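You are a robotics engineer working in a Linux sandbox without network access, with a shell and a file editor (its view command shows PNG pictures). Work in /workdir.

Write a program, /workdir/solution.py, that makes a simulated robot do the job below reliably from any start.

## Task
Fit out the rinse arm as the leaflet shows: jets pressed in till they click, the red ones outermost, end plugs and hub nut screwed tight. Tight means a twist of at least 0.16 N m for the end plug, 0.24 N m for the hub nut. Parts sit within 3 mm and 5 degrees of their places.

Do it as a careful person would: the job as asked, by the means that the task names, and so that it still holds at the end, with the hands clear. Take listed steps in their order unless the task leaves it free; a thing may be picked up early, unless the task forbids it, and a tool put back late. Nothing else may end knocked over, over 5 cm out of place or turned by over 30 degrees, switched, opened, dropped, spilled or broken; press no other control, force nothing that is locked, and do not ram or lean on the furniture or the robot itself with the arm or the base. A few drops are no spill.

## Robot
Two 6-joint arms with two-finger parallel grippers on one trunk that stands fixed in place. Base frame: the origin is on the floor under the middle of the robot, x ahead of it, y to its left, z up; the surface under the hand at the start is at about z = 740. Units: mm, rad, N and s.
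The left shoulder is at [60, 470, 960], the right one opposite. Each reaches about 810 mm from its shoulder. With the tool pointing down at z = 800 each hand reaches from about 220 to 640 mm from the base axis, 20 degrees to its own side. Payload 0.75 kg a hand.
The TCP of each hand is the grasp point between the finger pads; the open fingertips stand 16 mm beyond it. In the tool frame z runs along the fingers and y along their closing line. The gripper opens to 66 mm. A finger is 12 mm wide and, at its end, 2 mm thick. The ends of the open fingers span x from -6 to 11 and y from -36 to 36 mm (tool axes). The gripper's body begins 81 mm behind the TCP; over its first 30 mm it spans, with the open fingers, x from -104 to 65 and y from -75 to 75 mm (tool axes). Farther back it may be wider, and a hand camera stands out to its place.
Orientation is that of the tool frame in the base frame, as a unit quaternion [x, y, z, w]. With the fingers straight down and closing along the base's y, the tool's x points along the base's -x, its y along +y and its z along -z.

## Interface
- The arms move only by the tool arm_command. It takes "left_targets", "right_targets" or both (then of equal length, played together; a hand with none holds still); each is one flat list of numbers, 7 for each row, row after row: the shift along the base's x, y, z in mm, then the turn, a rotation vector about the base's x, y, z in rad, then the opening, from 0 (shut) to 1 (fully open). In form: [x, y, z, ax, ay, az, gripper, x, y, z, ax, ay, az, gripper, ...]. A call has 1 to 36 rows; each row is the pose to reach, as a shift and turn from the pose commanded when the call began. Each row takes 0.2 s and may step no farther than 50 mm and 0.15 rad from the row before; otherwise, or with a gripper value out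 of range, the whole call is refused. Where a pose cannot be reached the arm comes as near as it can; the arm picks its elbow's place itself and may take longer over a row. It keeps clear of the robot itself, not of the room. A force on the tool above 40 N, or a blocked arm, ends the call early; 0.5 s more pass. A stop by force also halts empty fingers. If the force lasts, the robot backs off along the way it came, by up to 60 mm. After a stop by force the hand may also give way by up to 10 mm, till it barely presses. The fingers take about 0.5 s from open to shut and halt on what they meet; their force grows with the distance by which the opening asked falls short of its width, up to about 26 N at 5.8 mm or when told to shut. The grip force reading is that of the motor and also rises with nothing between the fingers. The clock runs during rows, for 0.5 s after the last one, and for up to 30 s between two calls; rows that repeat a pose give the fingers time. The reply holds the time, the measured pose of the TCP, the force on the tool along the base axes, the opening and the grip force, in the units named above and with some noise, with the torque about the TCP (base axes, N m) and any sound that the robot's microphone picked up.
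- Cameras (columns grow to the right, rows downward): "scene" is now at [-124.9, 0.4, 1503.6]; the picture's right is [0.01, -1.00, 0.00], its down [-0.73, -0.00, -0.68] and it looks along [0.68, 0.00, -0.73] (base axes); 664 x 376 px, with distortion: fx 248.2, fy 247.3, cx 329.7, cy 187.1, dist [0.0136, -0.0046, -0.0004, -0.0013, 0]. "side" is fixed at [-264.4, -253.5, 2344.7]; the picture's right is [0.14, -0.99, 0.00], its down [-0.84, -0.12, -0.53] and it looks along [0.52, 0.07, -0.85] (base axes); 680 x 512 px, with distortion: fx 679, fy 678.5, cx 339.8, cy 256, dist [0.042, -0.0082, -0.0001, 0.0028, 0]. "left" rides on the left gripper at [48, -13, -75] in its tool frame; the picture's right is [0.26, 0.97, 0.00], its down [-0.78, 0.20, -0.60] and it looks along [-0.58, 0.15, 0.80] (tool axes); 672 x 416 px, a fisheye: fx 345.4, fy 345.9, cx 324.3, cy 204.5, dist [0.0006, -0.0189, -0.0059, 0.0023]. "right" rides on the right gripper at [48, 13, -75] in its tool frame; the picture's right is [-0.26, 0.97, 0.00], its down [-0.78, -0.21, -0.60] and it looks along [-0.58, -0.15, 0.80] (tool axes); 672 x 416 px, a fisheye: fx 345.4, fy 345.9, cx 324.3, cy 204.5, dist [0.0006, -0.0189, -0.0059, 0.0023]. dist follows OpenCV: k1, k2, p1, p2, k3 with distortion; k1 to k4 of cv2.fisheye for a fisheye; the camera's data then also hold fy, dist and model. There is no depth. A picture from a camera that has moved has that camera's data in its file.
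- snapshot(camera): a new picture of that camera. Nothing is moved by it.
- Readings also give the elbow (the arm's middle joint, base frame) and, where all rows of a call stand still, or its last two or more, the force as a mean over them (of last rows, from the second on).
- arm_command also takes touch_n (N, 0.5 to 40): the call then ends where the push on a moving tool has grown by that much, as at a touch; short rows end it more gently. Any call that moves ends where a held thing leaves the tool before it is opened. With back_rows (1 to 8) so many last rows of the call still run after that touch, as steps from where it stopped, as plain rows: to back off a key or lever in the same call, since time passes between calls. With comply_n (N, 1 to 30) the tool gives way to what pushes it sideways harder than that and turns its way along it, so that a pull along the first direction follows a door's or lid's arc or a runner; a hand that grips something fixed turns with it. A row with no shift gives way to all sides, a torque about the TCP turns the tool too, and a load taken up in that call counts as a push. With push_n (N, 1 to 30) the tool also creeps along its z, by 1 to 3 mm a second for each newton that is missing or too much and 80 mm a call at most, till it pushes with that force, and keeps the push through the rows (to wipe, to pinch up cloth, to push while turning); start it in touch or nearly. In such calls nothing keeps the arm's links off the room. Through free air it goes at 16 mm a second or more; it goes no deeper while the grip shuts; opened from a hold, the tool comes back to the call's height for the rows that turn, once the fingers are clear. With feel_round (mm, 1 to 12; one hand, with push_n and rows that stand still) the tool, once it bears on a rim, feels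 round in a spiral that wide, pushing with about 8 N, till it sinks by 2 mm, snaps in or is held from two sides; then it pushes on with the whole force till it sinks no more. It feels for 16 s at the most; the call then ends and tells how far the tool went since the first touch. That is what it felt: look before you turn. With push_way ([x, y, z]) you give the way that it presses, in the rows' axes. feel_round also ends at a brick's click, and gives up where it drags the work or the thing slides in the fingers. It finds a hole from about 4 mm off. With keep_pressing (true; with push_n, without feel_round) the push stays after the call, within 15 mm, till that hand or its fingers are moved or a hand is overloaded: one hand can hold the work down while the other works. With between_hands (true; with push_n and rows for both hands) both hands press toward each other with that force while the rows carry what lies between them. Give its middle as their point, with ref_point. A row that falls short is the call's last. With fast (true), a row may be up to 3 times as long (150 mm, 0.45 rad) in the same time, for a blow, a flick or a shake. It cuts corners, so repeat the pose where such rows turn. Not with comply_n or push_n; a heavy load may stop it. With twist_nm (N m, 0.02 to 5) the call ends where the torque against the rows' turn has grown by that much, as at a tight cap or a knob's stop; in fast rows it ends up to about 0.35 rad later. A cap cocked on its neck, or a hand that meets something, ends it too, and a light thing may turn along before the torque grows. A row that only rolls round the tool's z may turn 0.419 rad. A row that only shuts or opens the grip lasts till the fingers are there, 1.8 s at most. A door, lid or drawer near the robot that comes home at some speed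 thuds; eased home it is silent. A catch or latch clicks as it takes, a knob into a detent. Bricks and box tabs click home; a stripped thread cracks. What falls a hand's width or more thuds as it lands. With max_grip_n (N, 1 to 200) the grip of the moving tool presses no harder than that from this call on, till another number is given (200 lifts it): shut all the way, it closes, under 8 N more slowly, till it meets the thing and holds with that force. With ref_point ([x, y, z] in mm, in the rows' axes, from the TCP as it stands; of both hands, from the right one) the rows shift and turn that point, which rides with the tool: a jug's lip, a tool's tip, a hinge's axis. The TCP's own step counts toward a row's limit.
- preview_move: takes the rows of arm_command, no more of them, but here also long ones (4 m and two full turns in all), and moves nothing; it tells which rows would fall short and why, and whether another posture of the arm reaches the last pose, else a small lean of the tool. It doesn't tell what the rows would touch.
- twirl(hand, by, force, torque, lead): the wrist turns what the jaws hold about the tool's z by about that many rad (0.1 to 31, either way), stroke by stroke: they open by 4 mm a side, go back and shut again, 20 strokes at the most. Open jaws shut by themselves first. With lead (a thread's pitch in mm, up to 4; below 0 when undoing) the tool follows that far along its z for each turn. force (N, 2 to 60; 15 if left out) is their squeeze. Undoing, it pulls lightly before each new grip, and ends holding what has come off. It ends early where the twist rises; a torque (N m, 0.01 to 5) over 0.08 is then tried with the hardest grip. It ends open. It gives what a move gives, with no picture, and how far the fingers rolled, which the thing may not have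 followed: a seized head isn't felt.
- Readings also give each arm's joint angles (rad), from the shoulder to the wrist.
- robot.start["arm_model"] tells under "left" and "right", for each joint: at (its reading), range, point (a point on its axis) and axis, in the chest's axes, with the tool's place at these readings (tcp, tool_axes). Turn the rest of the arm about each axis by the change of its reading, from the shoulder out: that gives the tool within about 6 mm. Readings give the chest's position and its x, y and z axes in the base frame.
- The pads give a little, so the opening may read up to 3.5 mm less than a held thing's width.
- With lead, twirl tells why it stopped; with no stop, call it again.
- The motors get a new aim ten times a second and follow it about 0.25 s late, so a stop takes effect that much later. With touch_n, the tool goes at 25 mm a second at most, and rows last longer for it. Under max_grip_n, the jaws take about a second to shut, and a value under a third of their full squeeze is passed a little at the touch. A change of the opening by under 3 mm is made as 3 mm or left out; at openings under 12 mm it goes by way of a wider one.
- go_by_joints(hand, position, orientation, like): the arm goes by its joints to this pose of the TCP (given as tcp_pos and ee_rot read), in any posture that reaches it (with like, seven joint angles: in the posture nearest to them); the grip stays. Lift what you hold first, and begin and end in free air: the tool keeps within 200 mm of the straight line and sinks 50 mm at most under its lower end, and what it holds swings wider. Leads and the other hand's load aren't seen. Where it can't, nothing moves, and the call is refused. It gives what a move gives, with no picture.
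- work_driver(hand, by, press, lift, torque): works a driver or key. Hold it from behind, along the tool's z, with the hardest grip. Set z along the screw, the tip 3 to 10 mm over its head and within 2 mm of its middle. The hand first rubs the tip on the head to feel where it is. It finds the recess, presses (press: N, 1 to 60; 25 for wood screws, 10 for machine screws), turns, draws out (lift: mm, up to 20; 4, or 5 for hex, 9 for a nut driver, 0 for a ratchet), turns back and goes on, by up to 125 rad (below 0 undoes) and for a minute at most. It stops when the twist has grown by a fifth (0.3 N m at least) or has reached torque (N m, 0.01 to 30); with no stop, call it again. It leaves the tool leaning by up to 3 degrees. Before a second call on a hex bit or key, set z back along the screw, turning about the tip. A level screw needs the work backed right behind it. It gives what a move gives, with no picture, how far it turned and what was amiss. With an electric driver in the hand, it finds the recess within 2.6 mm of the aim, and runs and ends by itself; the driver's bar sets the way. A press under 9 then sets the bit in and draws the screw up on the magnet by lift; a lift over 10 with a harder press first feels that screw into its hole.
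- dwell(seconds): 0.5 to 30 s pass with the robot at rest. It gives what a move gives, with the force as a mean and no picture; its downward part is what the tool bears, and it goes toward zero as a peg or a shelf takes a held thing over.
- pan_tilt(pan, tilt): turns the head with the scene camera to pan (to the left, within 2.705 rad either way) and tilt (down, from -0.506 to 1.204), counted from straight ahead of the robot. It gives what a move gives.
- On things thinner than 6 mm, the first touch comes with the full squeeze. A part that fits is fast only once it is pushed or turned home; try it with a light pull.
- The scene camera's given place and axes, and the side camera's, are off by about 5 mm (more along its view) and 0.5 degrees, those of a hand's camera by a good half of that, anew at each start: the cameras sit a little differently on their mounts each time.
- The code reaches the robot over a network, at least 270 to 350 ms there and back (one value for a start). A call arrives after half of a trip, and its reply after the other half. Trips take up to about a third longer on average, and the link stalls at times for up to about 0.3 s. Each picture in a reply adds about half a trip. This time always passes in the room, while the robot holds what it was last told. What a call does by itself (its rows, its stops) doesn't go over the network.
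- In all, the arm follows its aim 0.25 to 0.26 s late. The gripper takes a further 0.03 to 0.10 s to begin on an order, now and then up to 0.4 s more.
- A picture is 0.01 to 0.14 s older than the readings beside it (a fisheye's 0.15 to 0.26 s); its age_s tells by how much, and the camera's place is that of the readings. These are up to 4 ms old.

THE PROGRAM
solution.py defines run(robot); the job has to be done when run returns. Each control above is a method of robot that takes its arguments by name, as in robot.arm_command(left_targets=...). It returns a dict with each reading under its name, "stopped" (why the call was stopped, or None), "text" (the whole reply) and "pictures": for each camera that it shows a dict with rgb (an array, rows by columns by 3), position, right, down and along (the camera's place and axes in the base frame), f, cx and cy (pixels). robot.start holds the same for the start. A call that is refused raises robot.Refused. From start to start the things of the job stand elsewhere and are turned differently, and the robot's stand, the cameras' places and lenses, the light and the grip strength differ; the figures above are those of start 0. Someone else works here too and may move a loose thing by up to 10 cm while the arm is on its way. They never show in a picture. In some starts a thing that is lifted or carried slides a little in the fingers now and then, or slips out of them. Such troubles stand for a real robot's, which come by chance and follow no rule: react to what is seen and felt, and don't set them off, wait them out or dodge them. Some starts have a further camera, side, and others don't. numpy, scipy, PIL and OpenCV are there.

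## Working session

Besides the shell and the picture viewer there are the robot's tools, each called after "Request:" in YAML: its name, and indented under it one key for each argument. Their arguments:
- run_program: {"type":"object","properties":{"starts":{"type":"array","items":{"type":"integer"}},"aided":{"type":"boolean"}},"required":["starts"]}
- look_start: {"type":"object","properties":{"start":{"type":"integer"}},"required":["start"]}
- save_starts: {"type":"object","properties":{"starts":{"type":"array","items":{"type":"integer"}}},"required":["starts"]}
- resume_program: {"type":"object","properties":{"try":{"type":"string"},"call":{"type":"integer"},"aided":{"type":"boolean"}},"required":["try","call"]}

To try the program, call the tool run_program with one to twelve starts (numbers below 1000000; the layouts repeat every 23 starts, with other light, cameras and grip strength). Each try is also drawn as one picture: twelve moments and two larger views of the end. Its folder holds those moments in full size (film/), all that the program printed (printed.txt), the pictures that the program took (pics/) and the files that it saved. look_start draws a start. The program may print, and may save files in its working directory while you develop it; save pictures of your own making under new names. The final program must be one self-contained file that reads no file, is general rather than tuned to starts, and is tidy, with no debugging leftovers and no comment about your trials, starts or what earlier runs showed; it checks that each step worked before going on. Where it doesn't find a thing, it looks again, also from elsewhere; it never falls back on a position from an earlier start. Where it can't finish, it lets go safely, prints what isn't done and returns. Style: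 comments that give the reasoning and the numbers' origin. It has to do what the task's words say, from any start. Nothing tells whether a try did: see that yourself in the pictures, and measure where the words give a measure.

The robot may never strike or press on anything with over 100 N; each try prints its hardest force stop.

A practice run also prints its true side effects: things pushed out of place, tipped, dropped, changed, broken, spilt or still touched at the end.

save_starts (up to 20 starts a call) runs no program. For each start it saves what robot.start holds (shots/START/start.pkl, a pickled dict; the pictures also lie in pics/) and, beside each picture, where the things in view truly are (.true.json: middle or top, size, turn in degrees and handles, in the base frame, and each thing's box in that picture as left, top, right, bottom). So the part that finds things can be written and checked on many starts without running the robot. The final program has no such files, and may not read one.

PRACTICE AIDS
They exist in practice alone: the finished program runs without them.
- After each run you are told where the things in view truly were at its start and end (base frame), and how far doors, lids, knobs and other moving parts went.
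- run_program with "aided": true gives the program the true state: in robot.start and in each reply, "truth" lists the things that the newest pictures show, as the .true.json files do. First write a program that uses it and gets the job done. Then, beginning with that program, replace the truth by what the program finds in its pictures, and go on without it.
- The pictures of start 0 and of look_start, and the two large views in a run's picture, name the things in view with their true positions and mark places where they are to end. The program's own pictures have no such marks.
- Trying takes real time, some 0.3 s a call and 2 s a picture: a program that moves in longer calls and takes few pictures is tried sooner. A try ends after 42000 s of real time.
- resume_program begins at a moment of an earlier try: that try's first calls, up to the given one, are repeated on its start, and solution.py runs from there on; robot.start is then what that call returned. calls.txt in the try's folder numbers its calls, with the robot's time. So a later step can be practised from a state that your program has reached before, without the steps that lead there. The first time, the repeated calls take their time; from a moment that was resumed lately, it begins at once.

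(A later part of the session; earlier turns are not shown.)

```bash
cd /workdir; sed -n 300,600p src/6_job.py
```

```text
        self.held = None

    def set_down(self, spot, yaw):
        kind = self.held.shape.kind
        spot = spot + kind.stem * UP
        self.travel(self.holding_at(spot + 30 * UP, yaw))
        self.refit_held()
        self.arm.approach(self.holding_at(spot + 6 * UP, yaw), self.held.at[:3, 3], 2)
        self.descend(spot - 2 * UP)
        if self.where(self.held)[2] > spot[2] + 4:
            # So high up it was the joints' friction that held the arm, not the table.
            self.descend(spot - 2 * UP)
        place = carry(inverse(self.estimate.frame("table")), self.where(self.held))
        self.release(kind)
        self.delivered = False
        self.arm.move(raised(self.arm.tool, 40), pace=12)
        self.loose.append(standing(kind, [*place[:2], kind.stem]))
        return self.loose[-1]

    def free_spots(self, radius):
        """Bare places on the table, those within easy reach of both arms first."""
        posts, spots = self.posts(), []
        middle = pose([430, 0, self.on_bar(0, -BAR_ABOVE_TABLE)[2]])
        for spot in np.array(around(middle, (20, 0, 0), (0, 20, 0), 6))[:, :3, 3]:
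            room = (np.linalg.norm(posts[:, :2] - spot[:2], axis=1) - posts[:, 2]).min() - radius
            bare = np.zeros(24, bool)
            for picture, view in self.overviews:
                pixels = picture.project(carry(view, spot + ring(radius + 8, 0)))
                shown = picture.shows(pixels)
                bare[shown] |= picture.table[tuple(pixels[shown, ::-1].astype(int).T)]
            reach = max(np.linalg.norm((spot - at)[:2]) for at in SHOULDER.values())
            if room > 15 and bare.all():
                spots.append((max(reach, 590) - min(room, 60), spot))
        return [spot for _, spot in sorted(spots, key=lambda entry: entry[0])]

    def hand_over(self, part, taker, seat):
        """Have the other arm put a part where the arm that fits it can reach it."""
        kind, giver = part.shape.kind, "left" if taker == "right" else "right"
        source, plans = self.site(kind, self.where(part), without=part), []
        for spot in self.free_spots(kind.radius)[:12:3]:
            site = self.site(kind, spot + kind.stem * UP, without=part)
            plans.append((Stance(giver, [source, site]), Stance(taker, [site, seat]), spot))
        plans = [plan for plan in plans if max(plan[0].cost, plan[1].cost) < FEASIBLE]
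        if not plans:
            raise Trouble(f"the {kind.name} is out of reach")
        give, _, spot = min(plans, key=lambda plan: plan[0].cost + plan[1].cost)
        dbg("hand over", spot, give.cost, _.cost, np.degrees(give.pitch), np.degrees(give.yaws))  #D
        self.use(giver)
        self.pick(part, give.yaws[0], give.pitch)
        return self.set_down(spot, give.yaws[1])

    def fetch(self, kind, y):
        """Pick the nearest part of this kind with the arm that can fit it."""
        side = self.side_for(y)
        part = min(self.find(kind), key=lambda body: np.linalg.norm(self.where(body) - SHOULDER[side]))
        seat = self.seat_site(kind, y)
        stance = Stance(side, [self.site(kind, self.where(part), without=part), seat])
        if stance.cost > FEASIBLE:
            part = self.hand_over(part, side, seat)
            stance = Stance(side, [self.site(kind, self.where(part), without=part), seat])
        dbg("stance", side, stance.cost, np.degrees(stance.pitch), np.degrees(stance.yaws), self.where(part))  #D
        self.use(side)
        self.pick(part, stance.yaws[0], stance.pitch)

    # -- Fitting --------------------------------------------------------------

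    def enter(self, kind, y):
        """Lead the held part into its hole or onto the spindle.  Gives the hand's yaw."""
        arm, way = self.arm, WAYS[kind]
        cost, yaw = self.seat_site(kind, y).best_yaw(arm.side, self.held_pitch())
        if cost > FEASIBLE:
            raise Trouble(f"the {kind.name} has turned in the fingers")
        entered = max(way.mouth - 3.5, (way.mouth + way.rest) / 2)
        self.travel(self.holding_at(self.on_bar(y, way.mouth + 15), yaw))
        # The chamfers take up about 1 mm; after a miss the aim is varied by as much.
        for aside in [0 * UP, *-ring(1.1, 0, 6)[[0, 3, 1, 4, 5, 2]], *ring(2.1, 0, 6)]:
            aside = turn([0, 0, yaw]) @ aside
            self.refit_held(*self.bar_bodies())
            miss = arm.approach(self.holding_at(self.on_bar(y, way.mouth + 2.5) + aside, yaw),
                                self.held.at[:3, 3], 0.6)
            self.descend(self.on_bar(y, way.mouth - 4.5) + aside)
            # A short chamfer moves the arm aside only under a firmer push.
            for force in range(4, way.urge + 1, 4):
                if self.where(self.held)[2] > self.on_bar(y, entered)[2]:
                    arm.press(self.holding_at(self.on_bar(y, way.mouth - 1) + aside, yaw),
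                              self.held.at[:3, 3], [force - 2, force])
                    dbg("   urge", force, turn([0, 0, -yaw]) @ (self.where(self.held) - self.on_bar(y)))  #D
            self.refit_held(*self.bar_bodies(y))
            dbg("   entered?", kind.name.split()[-1], round(np.degrees(self.held_pitch())), turn([0, 0, -yaw]) @ (self.where(self.held) - self.on_bar(y)), self.where(self.held)[2] < self.on_bar(y, entered)[2], miss)  #D
            if self.where(self.held)[2] < self.on_bar(y, entered)[2]:
                arm.move(self.holding_at(self.on_bar(y, way.rest), yaw), pace=4)
                return yaw
            arm.move(self.holding_at(self.on_bar(y, way.mouth + 12), yaw), pace=8)
        raise Trouble(f"the {kind.name} does not go in")

    def insert(self, kind, y):
        """Put the held part on its place, start it in the same grip, and let go."""
        arm, way = self.arm, WAYS[kind]
        arm.clicked = False
        yaw, origin = self.enter(kind, y), self.held.at[:3, 3]
        if way.twist:
            stroke = [self.holding_at(self.on_bar(y, way.rest), angle) for angle in yaw - way.stroke]
            arm.follow(stroke, push=3, point=origin, hold=3)
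        self.bear_down(self.holding_at(self.on_bar(y, way.home), yaw), origin, way.push)
        self.release(kind)
        arm.move(raised(arm.tool, 35), pace=10)

    def bear_down(self, tool, point, most):
        """Press ever harder, up to most newtons or till something clicks."""
        for force in range(4, most + 1, 4):
            if self.arm.clicked:
                return
            try:
                self.arm.press(tool, point, np.linspace(force - 3, force, 3))
                dbg("   press", force, carry(self.arm.tool, point) - carry(tool, point), self.arm.force, self.arm.gap)  #D
            except Trouble:
                # With the joints' friction, 28 N may read as the 40 N at which the robot stops.
                if force >= 28:
                    return
                raise

    def press_home(self, kind, y):
        """Press on the part's top with the fingertips till it is home."""
        arm, way = self.arm, WAYS[kind]
        top = self.on_bar(y, way.home + kind.height)
        stance = Stance(arm.side, [Site(top, way.press_gap, self.posts(without=y))])
        # The fingertips' lower corner is what touches, so that goes over the middle.
        corner = PINCH + (4, 0, 0)
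        axes = tool_axes(stance.yaws[0], stance.pitch)
        tool = pose(top - axes @ corner, axes)
        self.travel(raised(tool, 35))
        height = self.measure(kind, y, way.rest) - way.home
        arm.grip(way.press_gap)
        arm.approach(raised(tool, height + 3), corner, 1)
        arm.move(tool, pace=3)
        self.bear_down(tool, corner, 32)
        arm.relax()
        arm.move(raised(tool, 35), pace=10)
        arm.grip(opening_for(kind))

    def push_fit(self, kind, y):
        """See that a part is home, and that a jet has clicked; press on it till it is so."""
        arm, way = self.arm, WAYS[kind]
        if (not arm.clicked) if kind.stem else way.rest > way.home:
            self.press_home(kind, y)
        if self.measure(kind, y, way.home) > way.home + 1.3:
            self.press_home(kind, y)
            if self.measure(kind, y, way.home) > way.home + 1.3:
                raise Trouble(f"the {kind.name} does not go home")
        if kind.stem and not arm.clicked:
            raise Trouble(f"the {kind.name} did not click")

    def twists(self, y, tools):
        """Go from pose to pose, and give the torque that is set against each step."""
        for tool in tools:
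            self.arm.follow([tool])
            lever = self.arm.tool[:3, 3] - self.on_bar(y)
            yield (self.arm.torque + np.cross(lever, self.arm.force) / 1000)[2]

    def resists(self, kind, y, tools, friction):
        """Make a stroke, and tell whether the gripped part stood up to its due twist.

        The stroke ends once that is beyond doubt, or the nut's corners force the jaws
        apart, which takes about twice its due twist.
        """
        due, excess, narrowest = WAYS[kind].twist, 0, self.arm.gap
        rises = []  #D
        for idle, twist in zip(friction, self.twists(y, tools)):
            # A reading is good to about 0.04 N m; only what lies beyond that counts.
            excess += max(twist - idle - 0.04 - due, 0)
            narrowest = min(narrowest, self.arm.gap)
            rises.append(twist - idle)  #D
            if excess > 0.4 * due or self.arm.gap > narrowest + 0.8:
                dbg("   rises", np.array(rises), self.arm.gap - narrowest)  #D
                return True
        dbg("   rises", np.array(rises), self.arm.gap - narrowest)  #D
        return excess > 0

    def screw(self, kind, y):
        """Turn the part down its thread stroke by stroke, till it resists two strokes running."""
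        arm, way = self.arm, WAYS[kind]
        stance = Stance(arm.side, [self.seat_site(kind, y)])
        yaws = stance.yaws[0] - way.stroke
        drop = THREAD_PITCH * way.stroke[-1] / (2 * np.pi)
        dbg("screw", stance.cost, np.degrees(stance.pitch), np.degrees(yaws[0]))  #D

        def at(height, angle):
            return pinch(self.on_bar(y, height + way.tip), angle, stance.pitch)

        arm.opening = opening_for(kind, 5)
        self.travel(at(way.rest + 30, yaws[-1]))
        height, friction, proofs = self.measure(kind, y, way.rest), None, 0
        arm.approach(at(height + 1, yaws[-1]), PINCH, 1)
        for _ in range(int((way.rest - way.home) / drop) + 12):
            arm.follow([at(height + 1, angle) for angle in yaws[::-1]])
            height = self.measure(kind, y, height)
            if friction is None and height < way.home + 1.3:
                # The joints' friction reads as torque too; open fingers show how much.  A
                # joint that sticks for a step reads too little, so its neighbours count too.
                idle = list(self.twists(y, [at(height + 1, angle) for angle in yaws[1:]]))
                friction = ndimage.maximum_filter1d(idle, 3).clip(0)
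                dbg("   idle ", np.array(idle))  #D
                continue
            for _ in range(2):
                arm.steer(PINCH, carry(at(height, yaws[0]), PINCH))
            arm.grip(0)
            if not self.holds(kind):
                raise Trouble(f"the fingers missed the {kind.name}")
            stroke = [at(height - drop / 2, angle) for angle in yaws]
            if friction is None:
                arm.follow(stroke, push=3 * (height > way.rest - 1), point=PINCH, hold=3)
            else:
                proofs = proofs + 1 if self.resists(kind, y, stroke[1:], friction) else 0
            self.release(kind)
            height -= drop
            if proofs == 2:
                arm.move(raised(arm.tool, 35), pace=10)
                return
        raise Trouble(f"the {kind.name} does not get tight")

    def stands_in_place(self, kind, y):
        """Look whether such a part is on its place already."""
        self.use(self.side_for(y))
        seat = self.seat_site(kind, y)
        stance = Stance(self.arm.side, [seat])
        self.arm.opening = opening_for(kind)
        self.travel(raised(pinch(seat.place, stance.yaws[0], stance.pitch), 45))
        try:
            self.measure(kind, y, WAYS[kind].rest)
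        except Trouble:
            return False
        return True

    def fit(self, kind, y):
        if not self.calibrated:
            self.calibrate()
        if not (self.delivered and self.stands_in_place(kind, y)):
            self.fetch(kind, y)
            self.delivered = True
            self.insert(kind, y)
        (self.screw if WAYS[kind].twist else self.push_fit)(kind, y)
        self.fitted.append(Body(kind.seated, "bar", pose([0, y, WAYS[kind].home])))
        self.delivered = False

    def let_go(self, kind, y):
        """Free the hand after trouble: a part stays in its place or goes on the table."""
        arm = self.arm
        if self.held and self.holds(kind):
            offset = self.where(self.held) - self.on_bar(y)
            lean = np.hypot(*(arm.tool @ self.held.at)[:2, 2])
            if np.hypot(*offset[:2]) > 3 or offset[2] > WAYS[kind].mouth - 2 or lean > 0.14:
                plans = [(*self.site(kind, spot).best_yaw(arm.side, self.held_pitch()), spot)
                         for spot in self.free_spots(kind.radius + 15)]
                if not plans:
                    raise Trouble("there is no bare place on the table")
                _, yaw, spot = min(plans, key=lambda plan: plan[0])
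                self.set_down(spot, yaw)
        arm.relax()
        self.held = None
        arm.grip(max(arm.opening, arm.gap + 10))
        arm.move(raised(arm.tool, 30), pace=12)
        self.loose = []

    def work(self):
        """Do the steps in turn.  After trouble, free the hand, look again and retry."""
        failures = 0
        while self.todo and failures < 6:
            checkpoint(self); dbg("=== STEP", self.todo[0][0].name, self.todo[0][1], self.arm.reply["t"])  #D
            try:
                if failures:
                    self.let_go(*self.todo[0])
                self.fit(*self.todo[0])
                self.todo, failures = self.todo[1:], 0
            except Trouble as trouble:
                dbg("!!! TROUBLE", trouble); print("TROUBLE", ncall(), self.todo[0][0].name, str(trouble).split(":")[-1][:50])  #D
                failures, self.trouble = failures + 1, trouble

    def withdraw(self):
        for _ in range(3):
            with suppress(Trouble):
                if self.todo:
                    self.let_go(*self.todo[0])
                return self.park()


def run(robot):
    robot = Recorder(robot)  #D
    job = Job(robot)
    job.work()
    job.withdraw()
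    if job.todo:
        print(f"Stopped because {job.trouble}.")
        print("Not fitted:", ", ".join(kind.name for kind, _ in job.todo))
    else:
        print("The rinse arm is fitted out.")
```

```bash
cd /workdir; cat dev/build.sh; cat dev/rec.py; cat dev/e30.py; cat dev/e20.py; cat dev/t39.py; cat dev/ed.py; ls
```

```text
#!/bin/bash
# usage: build.sh [extra.py]   (dev build with recorder)   |   build.sh final
cd /workdir
if [ "$1" = final ]; then cat src/[1-9]_*.py | grep -v '#D$' > solution.py
else cat src/[1-9]_*.py dev/rec.py "$@" > solution.py; fi
python -m py_compile solution.py
import pickle as _pk, builtins as _b, time as _time
_LOG=[];_F=open('log.txt','w')
def dbg(*a):
    _b.print(*[np.round(x,2) if isinstance(x,(np.ndarray,float)) else x for x in a],file=_F,flush=True)
np.set_printoptions(suppress=True,linewidth=220,precision=2)
def _strip(o):
    o=dict(o)
    if o.get('pictures'): o['pictures']={k:{**v,'rgb':None} for k,v in o['pictures'].items()}
    return o
class Recorder:
    def __init__(s,robot):
        s._r=robot;s.start=robot.start;s.Refused=robot.Refused;_LOG.append(('start',{},_strip(robot.start)));s._f=open('log.pkl','wb');_pk.dump(_LOG[-1],s._f);s.truth={}
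        s._note(robot.start)
    def _note(s,o):
        if o.get('truth'): s.truth=o['truth']
    def __getattr__(s,name):
        def f(**k):
            o=getattr(s._r,name)(**k);_LOG.append((name,k,_strip(o)));_pk.dump(_LOG[-1],s._f);s._f.flush();s._note(o)
            for l in o['text'].split('\n'):
                if l and name!='snapshot' and not l.startswith(('t:','left_','right_','chest','head','left joints','right joints','stops so')): dbg('   >>',len(_LOG)-1,l[:200])
            return o
        return f
def ncall(): return len(_LOG)-1
import copyreg as _cr, io as _io, os as _os
def _kind(n): return next(k for k in KINDS if k.name==n)
class _P(_pk.Pickler):
    def persistent_id(s,o):
        if isinstance(o,Recorder): return ('robot',)
        if isinstance(o,dict) and 'rgb' in o: return ('none',)
        if isinstance(o,Kind): return ('kind',o.name)
        if isinstance(o,type) and globals().get(o.__name__) is o and o.__module__==__name__: return ('class',o.__name__)
        if isinstance(o,Shape) and o.kind is not None:
            for n in('seated','whole'):
                if getattr(o.kind,n) is o: return ('shape',o.kind.name,n)
def checkpoint(obj):
    import copy
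    o=copy.copy(obj);o.overviews=[]
    for p,v in obj.overviews:
        p=copy.copy(p);p.rgb=p.colours=p.likenesses=None;o.overviews.append((p,v))
    _P(open(f'c{ncall():03d}.pkl','wb'),4).dump(o);dbg('CHECKPOINT',ncall())
def revive(data,robot):
    class U(_pk.Unpickler):
        def persistent_load(s,p): return None if p[0]=='none' else robot if p[0]=='robot' else _kind(p[1]) if p[0]=='kind' else globals()[p[1]] if p[0]=='class' else getattr(_kind(p[1]),p[2])
    return U(_io.BytesIO(data)).load()
def true_near(job,name,near):
    r=job.arm.robot;c=[t for t in (r.truth or []) if name.split()[-1] in t['name'] and 'rack' not in t['name']]
    if not c: return ''
    t=min(c,key=lambda t:np.hypot(t['centre'][0]-near[0],t['centre'][1]-near[1]));return f"T{np.round(np.subtract(t['centre'],near),0)} {t.get('tilt','')}"
def show(job,pic,bodies,name,*notes):
    E=job.estimate;b=bodies[0]
    _pk.dump((E.state,E.covariance,E.anchor,pic.side,pic.joints,[(b.frame,b.at,b.shape.kind and b.shape.kind.name,b.shape.kind and b.shape is b.shape.kind.whole) for b in bodies]),open(f's{ncall():03d}.pkl','wb'))
    if name=='survey': return dbg(ncall(),name,pic.side,[x.shape.kind.name[:5] for x in bodies if x.frame=='table'])
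    k=b.shape.kind;t=''
    if k:
        w=(job.arm.tool if b.frame=='tool' else E.frame(b.frame))@b.at
        t=f"{np.round(b.at[:3,3],1)} lean{np.round(np.degrees(w[:2,2]),1)} "+true_near(job,k.name,carry(w,[0,0,(k.height-(8 if k.stem else 0))/2]))
    dbg(ncall(),name,t,'sup',' '.join(f'{x.support:.2f}/{x.seen:.0f}' for x in bodies[:2]),*notes)

# test: drop every part somewhere on its way, then look at the table
def run(robot):
    robot=Recorder(robot); job=Job(robot); job.calibrate(); job.survey()
    rng=np.random.default_rng(int(abs(robot.start['left_tcp_pos'][0])*10))
    for part in list(job.loose):
        kind=part.shape.kind
        try:
            site=job.site(kind,job.where(part),without=part)
            st=min((Stance(s,[site]) for s in SHOULDER),key=lambda s:s.cost)
            job.use(st.side); job.pick(part,st.yaws[0],st.pitch)
            if rng.random()<0.6:
                t=job.arm.tool; d=(job.on_bar(0)-t[:3,3])*(1,1,0)*rng.uniform(0.1,0.5)
                job.travel(nudged(t,d+UP*(job.on_bar(0,SPINDLE_TOP+62)[2]-t[2,3])))
            dbg('DROP',kind.name,job.where(job.held))
            job.arm.grip(opening_for(kind)); job.held=None
            job.arm.move(raised(job.arm.tool,30))
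        except Trouble as t: dbg('!!!',t); job.held=None
    job.loose=[]; job.park(); robot.dwell(seconds=3); checkpoint(job)
    r=robot.snapshot(camera='scene')
    for t in r.get('truth',[]): dbg({k:v for k,v in t.items() if k not in('box','handles','size')})
    job.survey()

# test: blue jets get no push in the grip; the first red jet and the first plug are set down once

_enter=Job.enter;_once=set()
def enter(self,kind,y):
    if kind in (RED,PLUG) and kind not in _once:
        _once.add(kind); raise Trouble('forced')
    return _enter(self,kind,y)
Job.enter=enter
def run(robot):
    robot=Recorder(robot); job=revive(open('/workdir/runs/031_start10/c767.pkl','rb').read(),robot)
    job.survey(); job.work(); job.withdraw(); print([k.name for k,_ in job.todo])
# classification of dropped parts in survey pictures against the truth
from rp2 import *
import re,time
for run in sys.argv[1:]:
    d,L=load(run);t=open(d+'/log.txt').read();c=int(re.search(r'CHECKPOINT (\d+)',t)[1])
    T={}
    for n,k,o in L[c:]:
        for x in o.get('truth') or []:
            if 'rack' not in x['name'] and 'arm' not in x['name'] and 'leaf' not in x['name']: T[(x['name'],*np.round(x['centre'][:2],-1))]=x
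    R={k:[] for k in T};false=[]
    for i in [int(x) for x in re.findall(r'(\d+) survey',t) if int(x)>c]:
        E,p,B=state(d,L,i);off=E.frame('bar')[:3,3]-(585,-150,774)
        for b,bs in spot_parts(E,p,KINDS,KINDS):
            k=b.shape.kind;w=carry(E.frame('table')@b.at,[0,0,(k.height-k.stem)/2])-off
            m=[q for q in T if q[0].split()[0 if k in(RED,BLUE) else -1] in k.name and np.hypot(*(w[:2]-T[q]['centre'][:2]))<16]
            s=f"{np.degrees(np.arccos(b.at[2,2].clip(-1,1))):.0f}/{np.degrees(np.arctan2(b.at[1,2],b.at[0,2])):.0f}/z{w[2]-740:.0f}/{b.support:.2f}"
            if m: R[m[0]].append((b.merit,s))
            elif b.support>.72 and not (np.abs(b.at[:2,3])<(40,235)).all(): false.append(f'{k.name} {w.round()} {s} {b.seen:.0f}')
    print(run,'false',false)
    for q in T: print('  ',q[0][:8],T[q]['centre'],T[q]['tilt'],len(R[q]),[s for _,s in sorted(R[q])[::-1][:4]])
def sub(f,a,b,n=1):
    s=open(f).read(); assert s.count(a)>=1,(f,a); open(f,'w').write(s.replace(a,b) if n==0 else s.replace(a,b,n))
G,S,V,A,T,J=['/workdir/src/'+n+'.py' for n in('1_geometry','2_shapes','3_vision','4_arm','5_stance','6_job')]
__pycache__
dev
pics
runs
shots
solution.py
src
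start0
truths.txt
```

```bash
cd /workdir; cat dev/src_before_toppled/[1-9]_*.py | grep -v '#D$' > solution.py; python -m py_compile solution.py; wc -l solution.py; grep -n 'dbg\|show(\|checkpoint\|Recorder' solution.py | grep -v 'shows(' ; cp solution.py dev/solution_safe.py
```

```text
1574 solution.py
```

Request:
run_program:
  starts: [228,229,230]

```text
start 228: the program ran to its end; ended at 2242 s after 1171 calls; force stops 0; side effects: none; picture: runs/041_start228/film.png
truly, at the start (base frame, mm): bearing bush middle [560.0, 200.0, 750.0], turned -100.0 degrees; hub seal middle [703.0, 186.0, 744.0], turned -59.0 degrees; hub cover middle [775.0, -385.0, 744.0], turned -66.0 degrees; red drive jet middle [473.0, -16.0, 760.0], turned -101.0 degrees; blue fan jet middle [481.0, 29.0, 760.0], turned -101.0 degrees; blue fan jet middle [464.0, -60.0, 760.0], turned -101.0 degrees; blue fan jet middle [384.0, -255.0, 760.0], turned -97.0 degrees; blue fan jet middle [389.0, -211.0, 760.0], turned -97.0 degrees; red drive jet middle [378.0, -300.0, 760.0], turned -97.0 degrees; end plug middle [491.0, 83.0, 759.0], turned -101.0 degrees; end plug middle [372.0, -355.0, 759.0], turned -97.0 degrees; hub nut middle [599.0, -432.0, 747.0], turned -77.0 degrees; right jet rack middle [380.0, -285.0, 748.0], turned -97.0 degrees; rinse arm middle [585.0, -150.0, 785.0], turned -90.0 degrees; left jet rack middle [478.0, 14.0, 748.0], turned -101.0 degrees; leaflet middle [777.0, -97.0, 873.0], turned -93.0 degrees
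truly, at the end (base frame, mm): bearing bush middle [584.0, -150.0, 785.0], turned -150.0 degrees; hub seal middle [583.0, -150.0, 789.0], turned -143.0 degrees; hub cover middle [584.0, -150.0, 799.0], turned -74.0 degrees; red drive jet middle [584.0, -14.0, 779.0], turned -101.0 degrees; blue fan jet middle [584.0, -54.0, 779.0], turned -160.0 degrees; blue fan jet middle [584.0, -94.0, 779.0], turned -125.0 degrees; blue fan jet middle [584.0, -204.0, 779.0], turned -132.0 degrees; blue fan jet middle [584.0, -244.0, 779.0], turned -66.0 degrees; red drive jet middle [584.0, -284.0, 779.0], turned -134.0 degrees; end plug middle [584.0, 38.0, 777.0], turned -39.0 degrees; end plug middle [584.0, -336.0, 777.0], turned -122.0 degrees; hub nut middle [584.0, -149.0, 810.0], turned -52.0 degrees; right jet rack middle [380.0, -284.0, 748.0], turned -96.0 degrees
The rinse arm is fitted out.

start 229: the program ran to its end; ended at 2113 s after 1148 calls; force stops 0; side effects: none; picture: runs/041_start229/film.png
truly, at the start (base frame, mm): bearing bush middle [447.0, 131.0, 750.0], turned -101.0 degrees; hub seal middle [546.0, 153.0, 744.0], turned -80.0 degrees; hub cover middle [624.0, -444.0, 744.0], turned -85.0 degrees; red drive jet middle [392.0, -54.0, 760.0], turned -115.0 degrees; blue fan jet middle [411.0, -14.0, 760.0], turned -115.0 degrees; blue fan jet middle [373.0, -95.0, 760.0], turned -115.0 degrees; blue fan jet middle [367.0, -216.0, 760.0], turned -85.0 degrees; blue fan jet middle [364.0, -171.0, 760.0], turned -85.0 degrees; red drive jet middle [371.0, -261.0, 760.0], turned -85.0 degrees; end plug middle [435.0, 36.0, 759.0], turned -115.0 degrees; end plug middle [376.0, -316.0, 759.0], turned -85.0 degrees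; hub nut middle [515.0, -432.0, 747.0], turned -80.0 degrees; right jet rack middle [370.0, -246.0, 748.0], turned -85.0 degrees; left jet rack middle [405.0, -27.0, 748.0], turned -115.0 degrees; rinse arm middle [585.0, -150.0, 785.0], turned -90.0 degrees
truly, at the end (base frame, mm): bearing bush middle [585.0, -150.0, 785.0], turned -151.0 degrees; hub seal middle [584.0, -150.0, 788.0], turned -105.0 degrees; hub cover middle [584.0, -149.0, 799.0], turned -73.0 degrees; red drive jet middle [585.0, -15.0, 779.0], turned -123.0 degrees; blue fan jet middle [585.0, -55.0, 779.0], turned 173.0 degrees; blue fan jet middle [585.0, -95.0, 779.0], turned -148.0 degrees; blue fan jet middle [585.0, -205.0, 779.0], turned -129.0 degrees; blue fan jet middle [585.0, -245.0, 779.0], turned -65.0 degrees; red drive jet middle [585.0, -285.0, 779.0], turned -52.0 degrees; end plug middle [585.0, 37.0, 777.0], turned -43.0 degrees; end plug middle [584.0, -337.0, 777.0], turned -14.0 degrees; hub nut middle [585.0, -150.0, 810.0], turned 21.0 degrees; right jet rack middle [370.0, -245.0, 748.0], turned -85.0 degrees
The rinse arm is fitted out.

start 230: the program ran to its end; ended at 2197 s after 1157 calls; force stops 0; side effects: none; picture: runs/041_start230/film.png
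truly, at the start (base frame, mm): bearing bush middle [490.0, 129.0, 750.0], turned -87.0 degrees; hub seal middle [687.0, 165.0, 744.0], turned -125.0 degrees; hub cover middle [686.0, -425.0, 744.0], turned -95.0 degrees; red drive jet middle [386.0, -105.0, 760.0], turned -88.0 degrees; blue fan jet middle [384.0, -60.0, 760.0], turned -88.0 degrees; blue fan jet middle [388.0, -150.0, 760.0], turned -88.0 degrees; blue fan jet middle [396.0, -284.0, 760.0], turned -93.0 degrees; blue fan jet middle [398.0, -239.0, 760.0], turned -93.0 degrees; red drive jet middle [394.0, -329.0, 760.0], turned -93.0 degrees; end plug middle [382.0, -5.0, 759.0], turned -88.0 degrees; end plug middle [391.0, -384.0, 759.0], turned -93.0 degrees; hub nut middle [599.0, -435.0, 747.0], turned -127.0 degrees; left jet rack middle [385.0, -75.0, 748.0], turned -88.0 degrees; right jet rack middle [394.0, -314.0, 748.0], turned -93.0 degrees; rinse arm middle [585.0, -150.0, 785.0], turned -90.0 degrees
truly, at the end (base frame, mm): bearing bush middle [584.0, -150.0, 785.0], turned -139.0 degrees; hub seal middle [583.0, -150.0, 789.0], turned 136.0 degrees; hub cover middle [585.0, -149.0, 799.0], turned -69.0 degrees; red drive jet middle [585.0, -14.0, 779.0], turned -158.0 degrees; blue fan jet middle [585.0, -54.0, 779.0], turned -161.0 degrees; blue fan jet middle [585.0, -94.0, 779.0], turned 177.0 degrees; blue fan jet middle [585.0, -204.0, 779.0], turned -132.0 degrees; blue fan jet middle [585.0, -244.0, 779.0], turned -146.0 degrees; red drive jet middle [585.0, -284.0, 779.0], turned -37.0 degrees; end plug middle [585.0, 38.0, 777.0], turned -4.0 degrees; end plug middle [584.0, -336.0, 777.0], turned -122.0 degrees; hub nut middle [585.0, -149.0, 810.0], turned -99.0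 degrees; right jet rack middle [394.0, -314.0, 748.0], turned -93.0 degrees
The rinse arm is fitted out.
```

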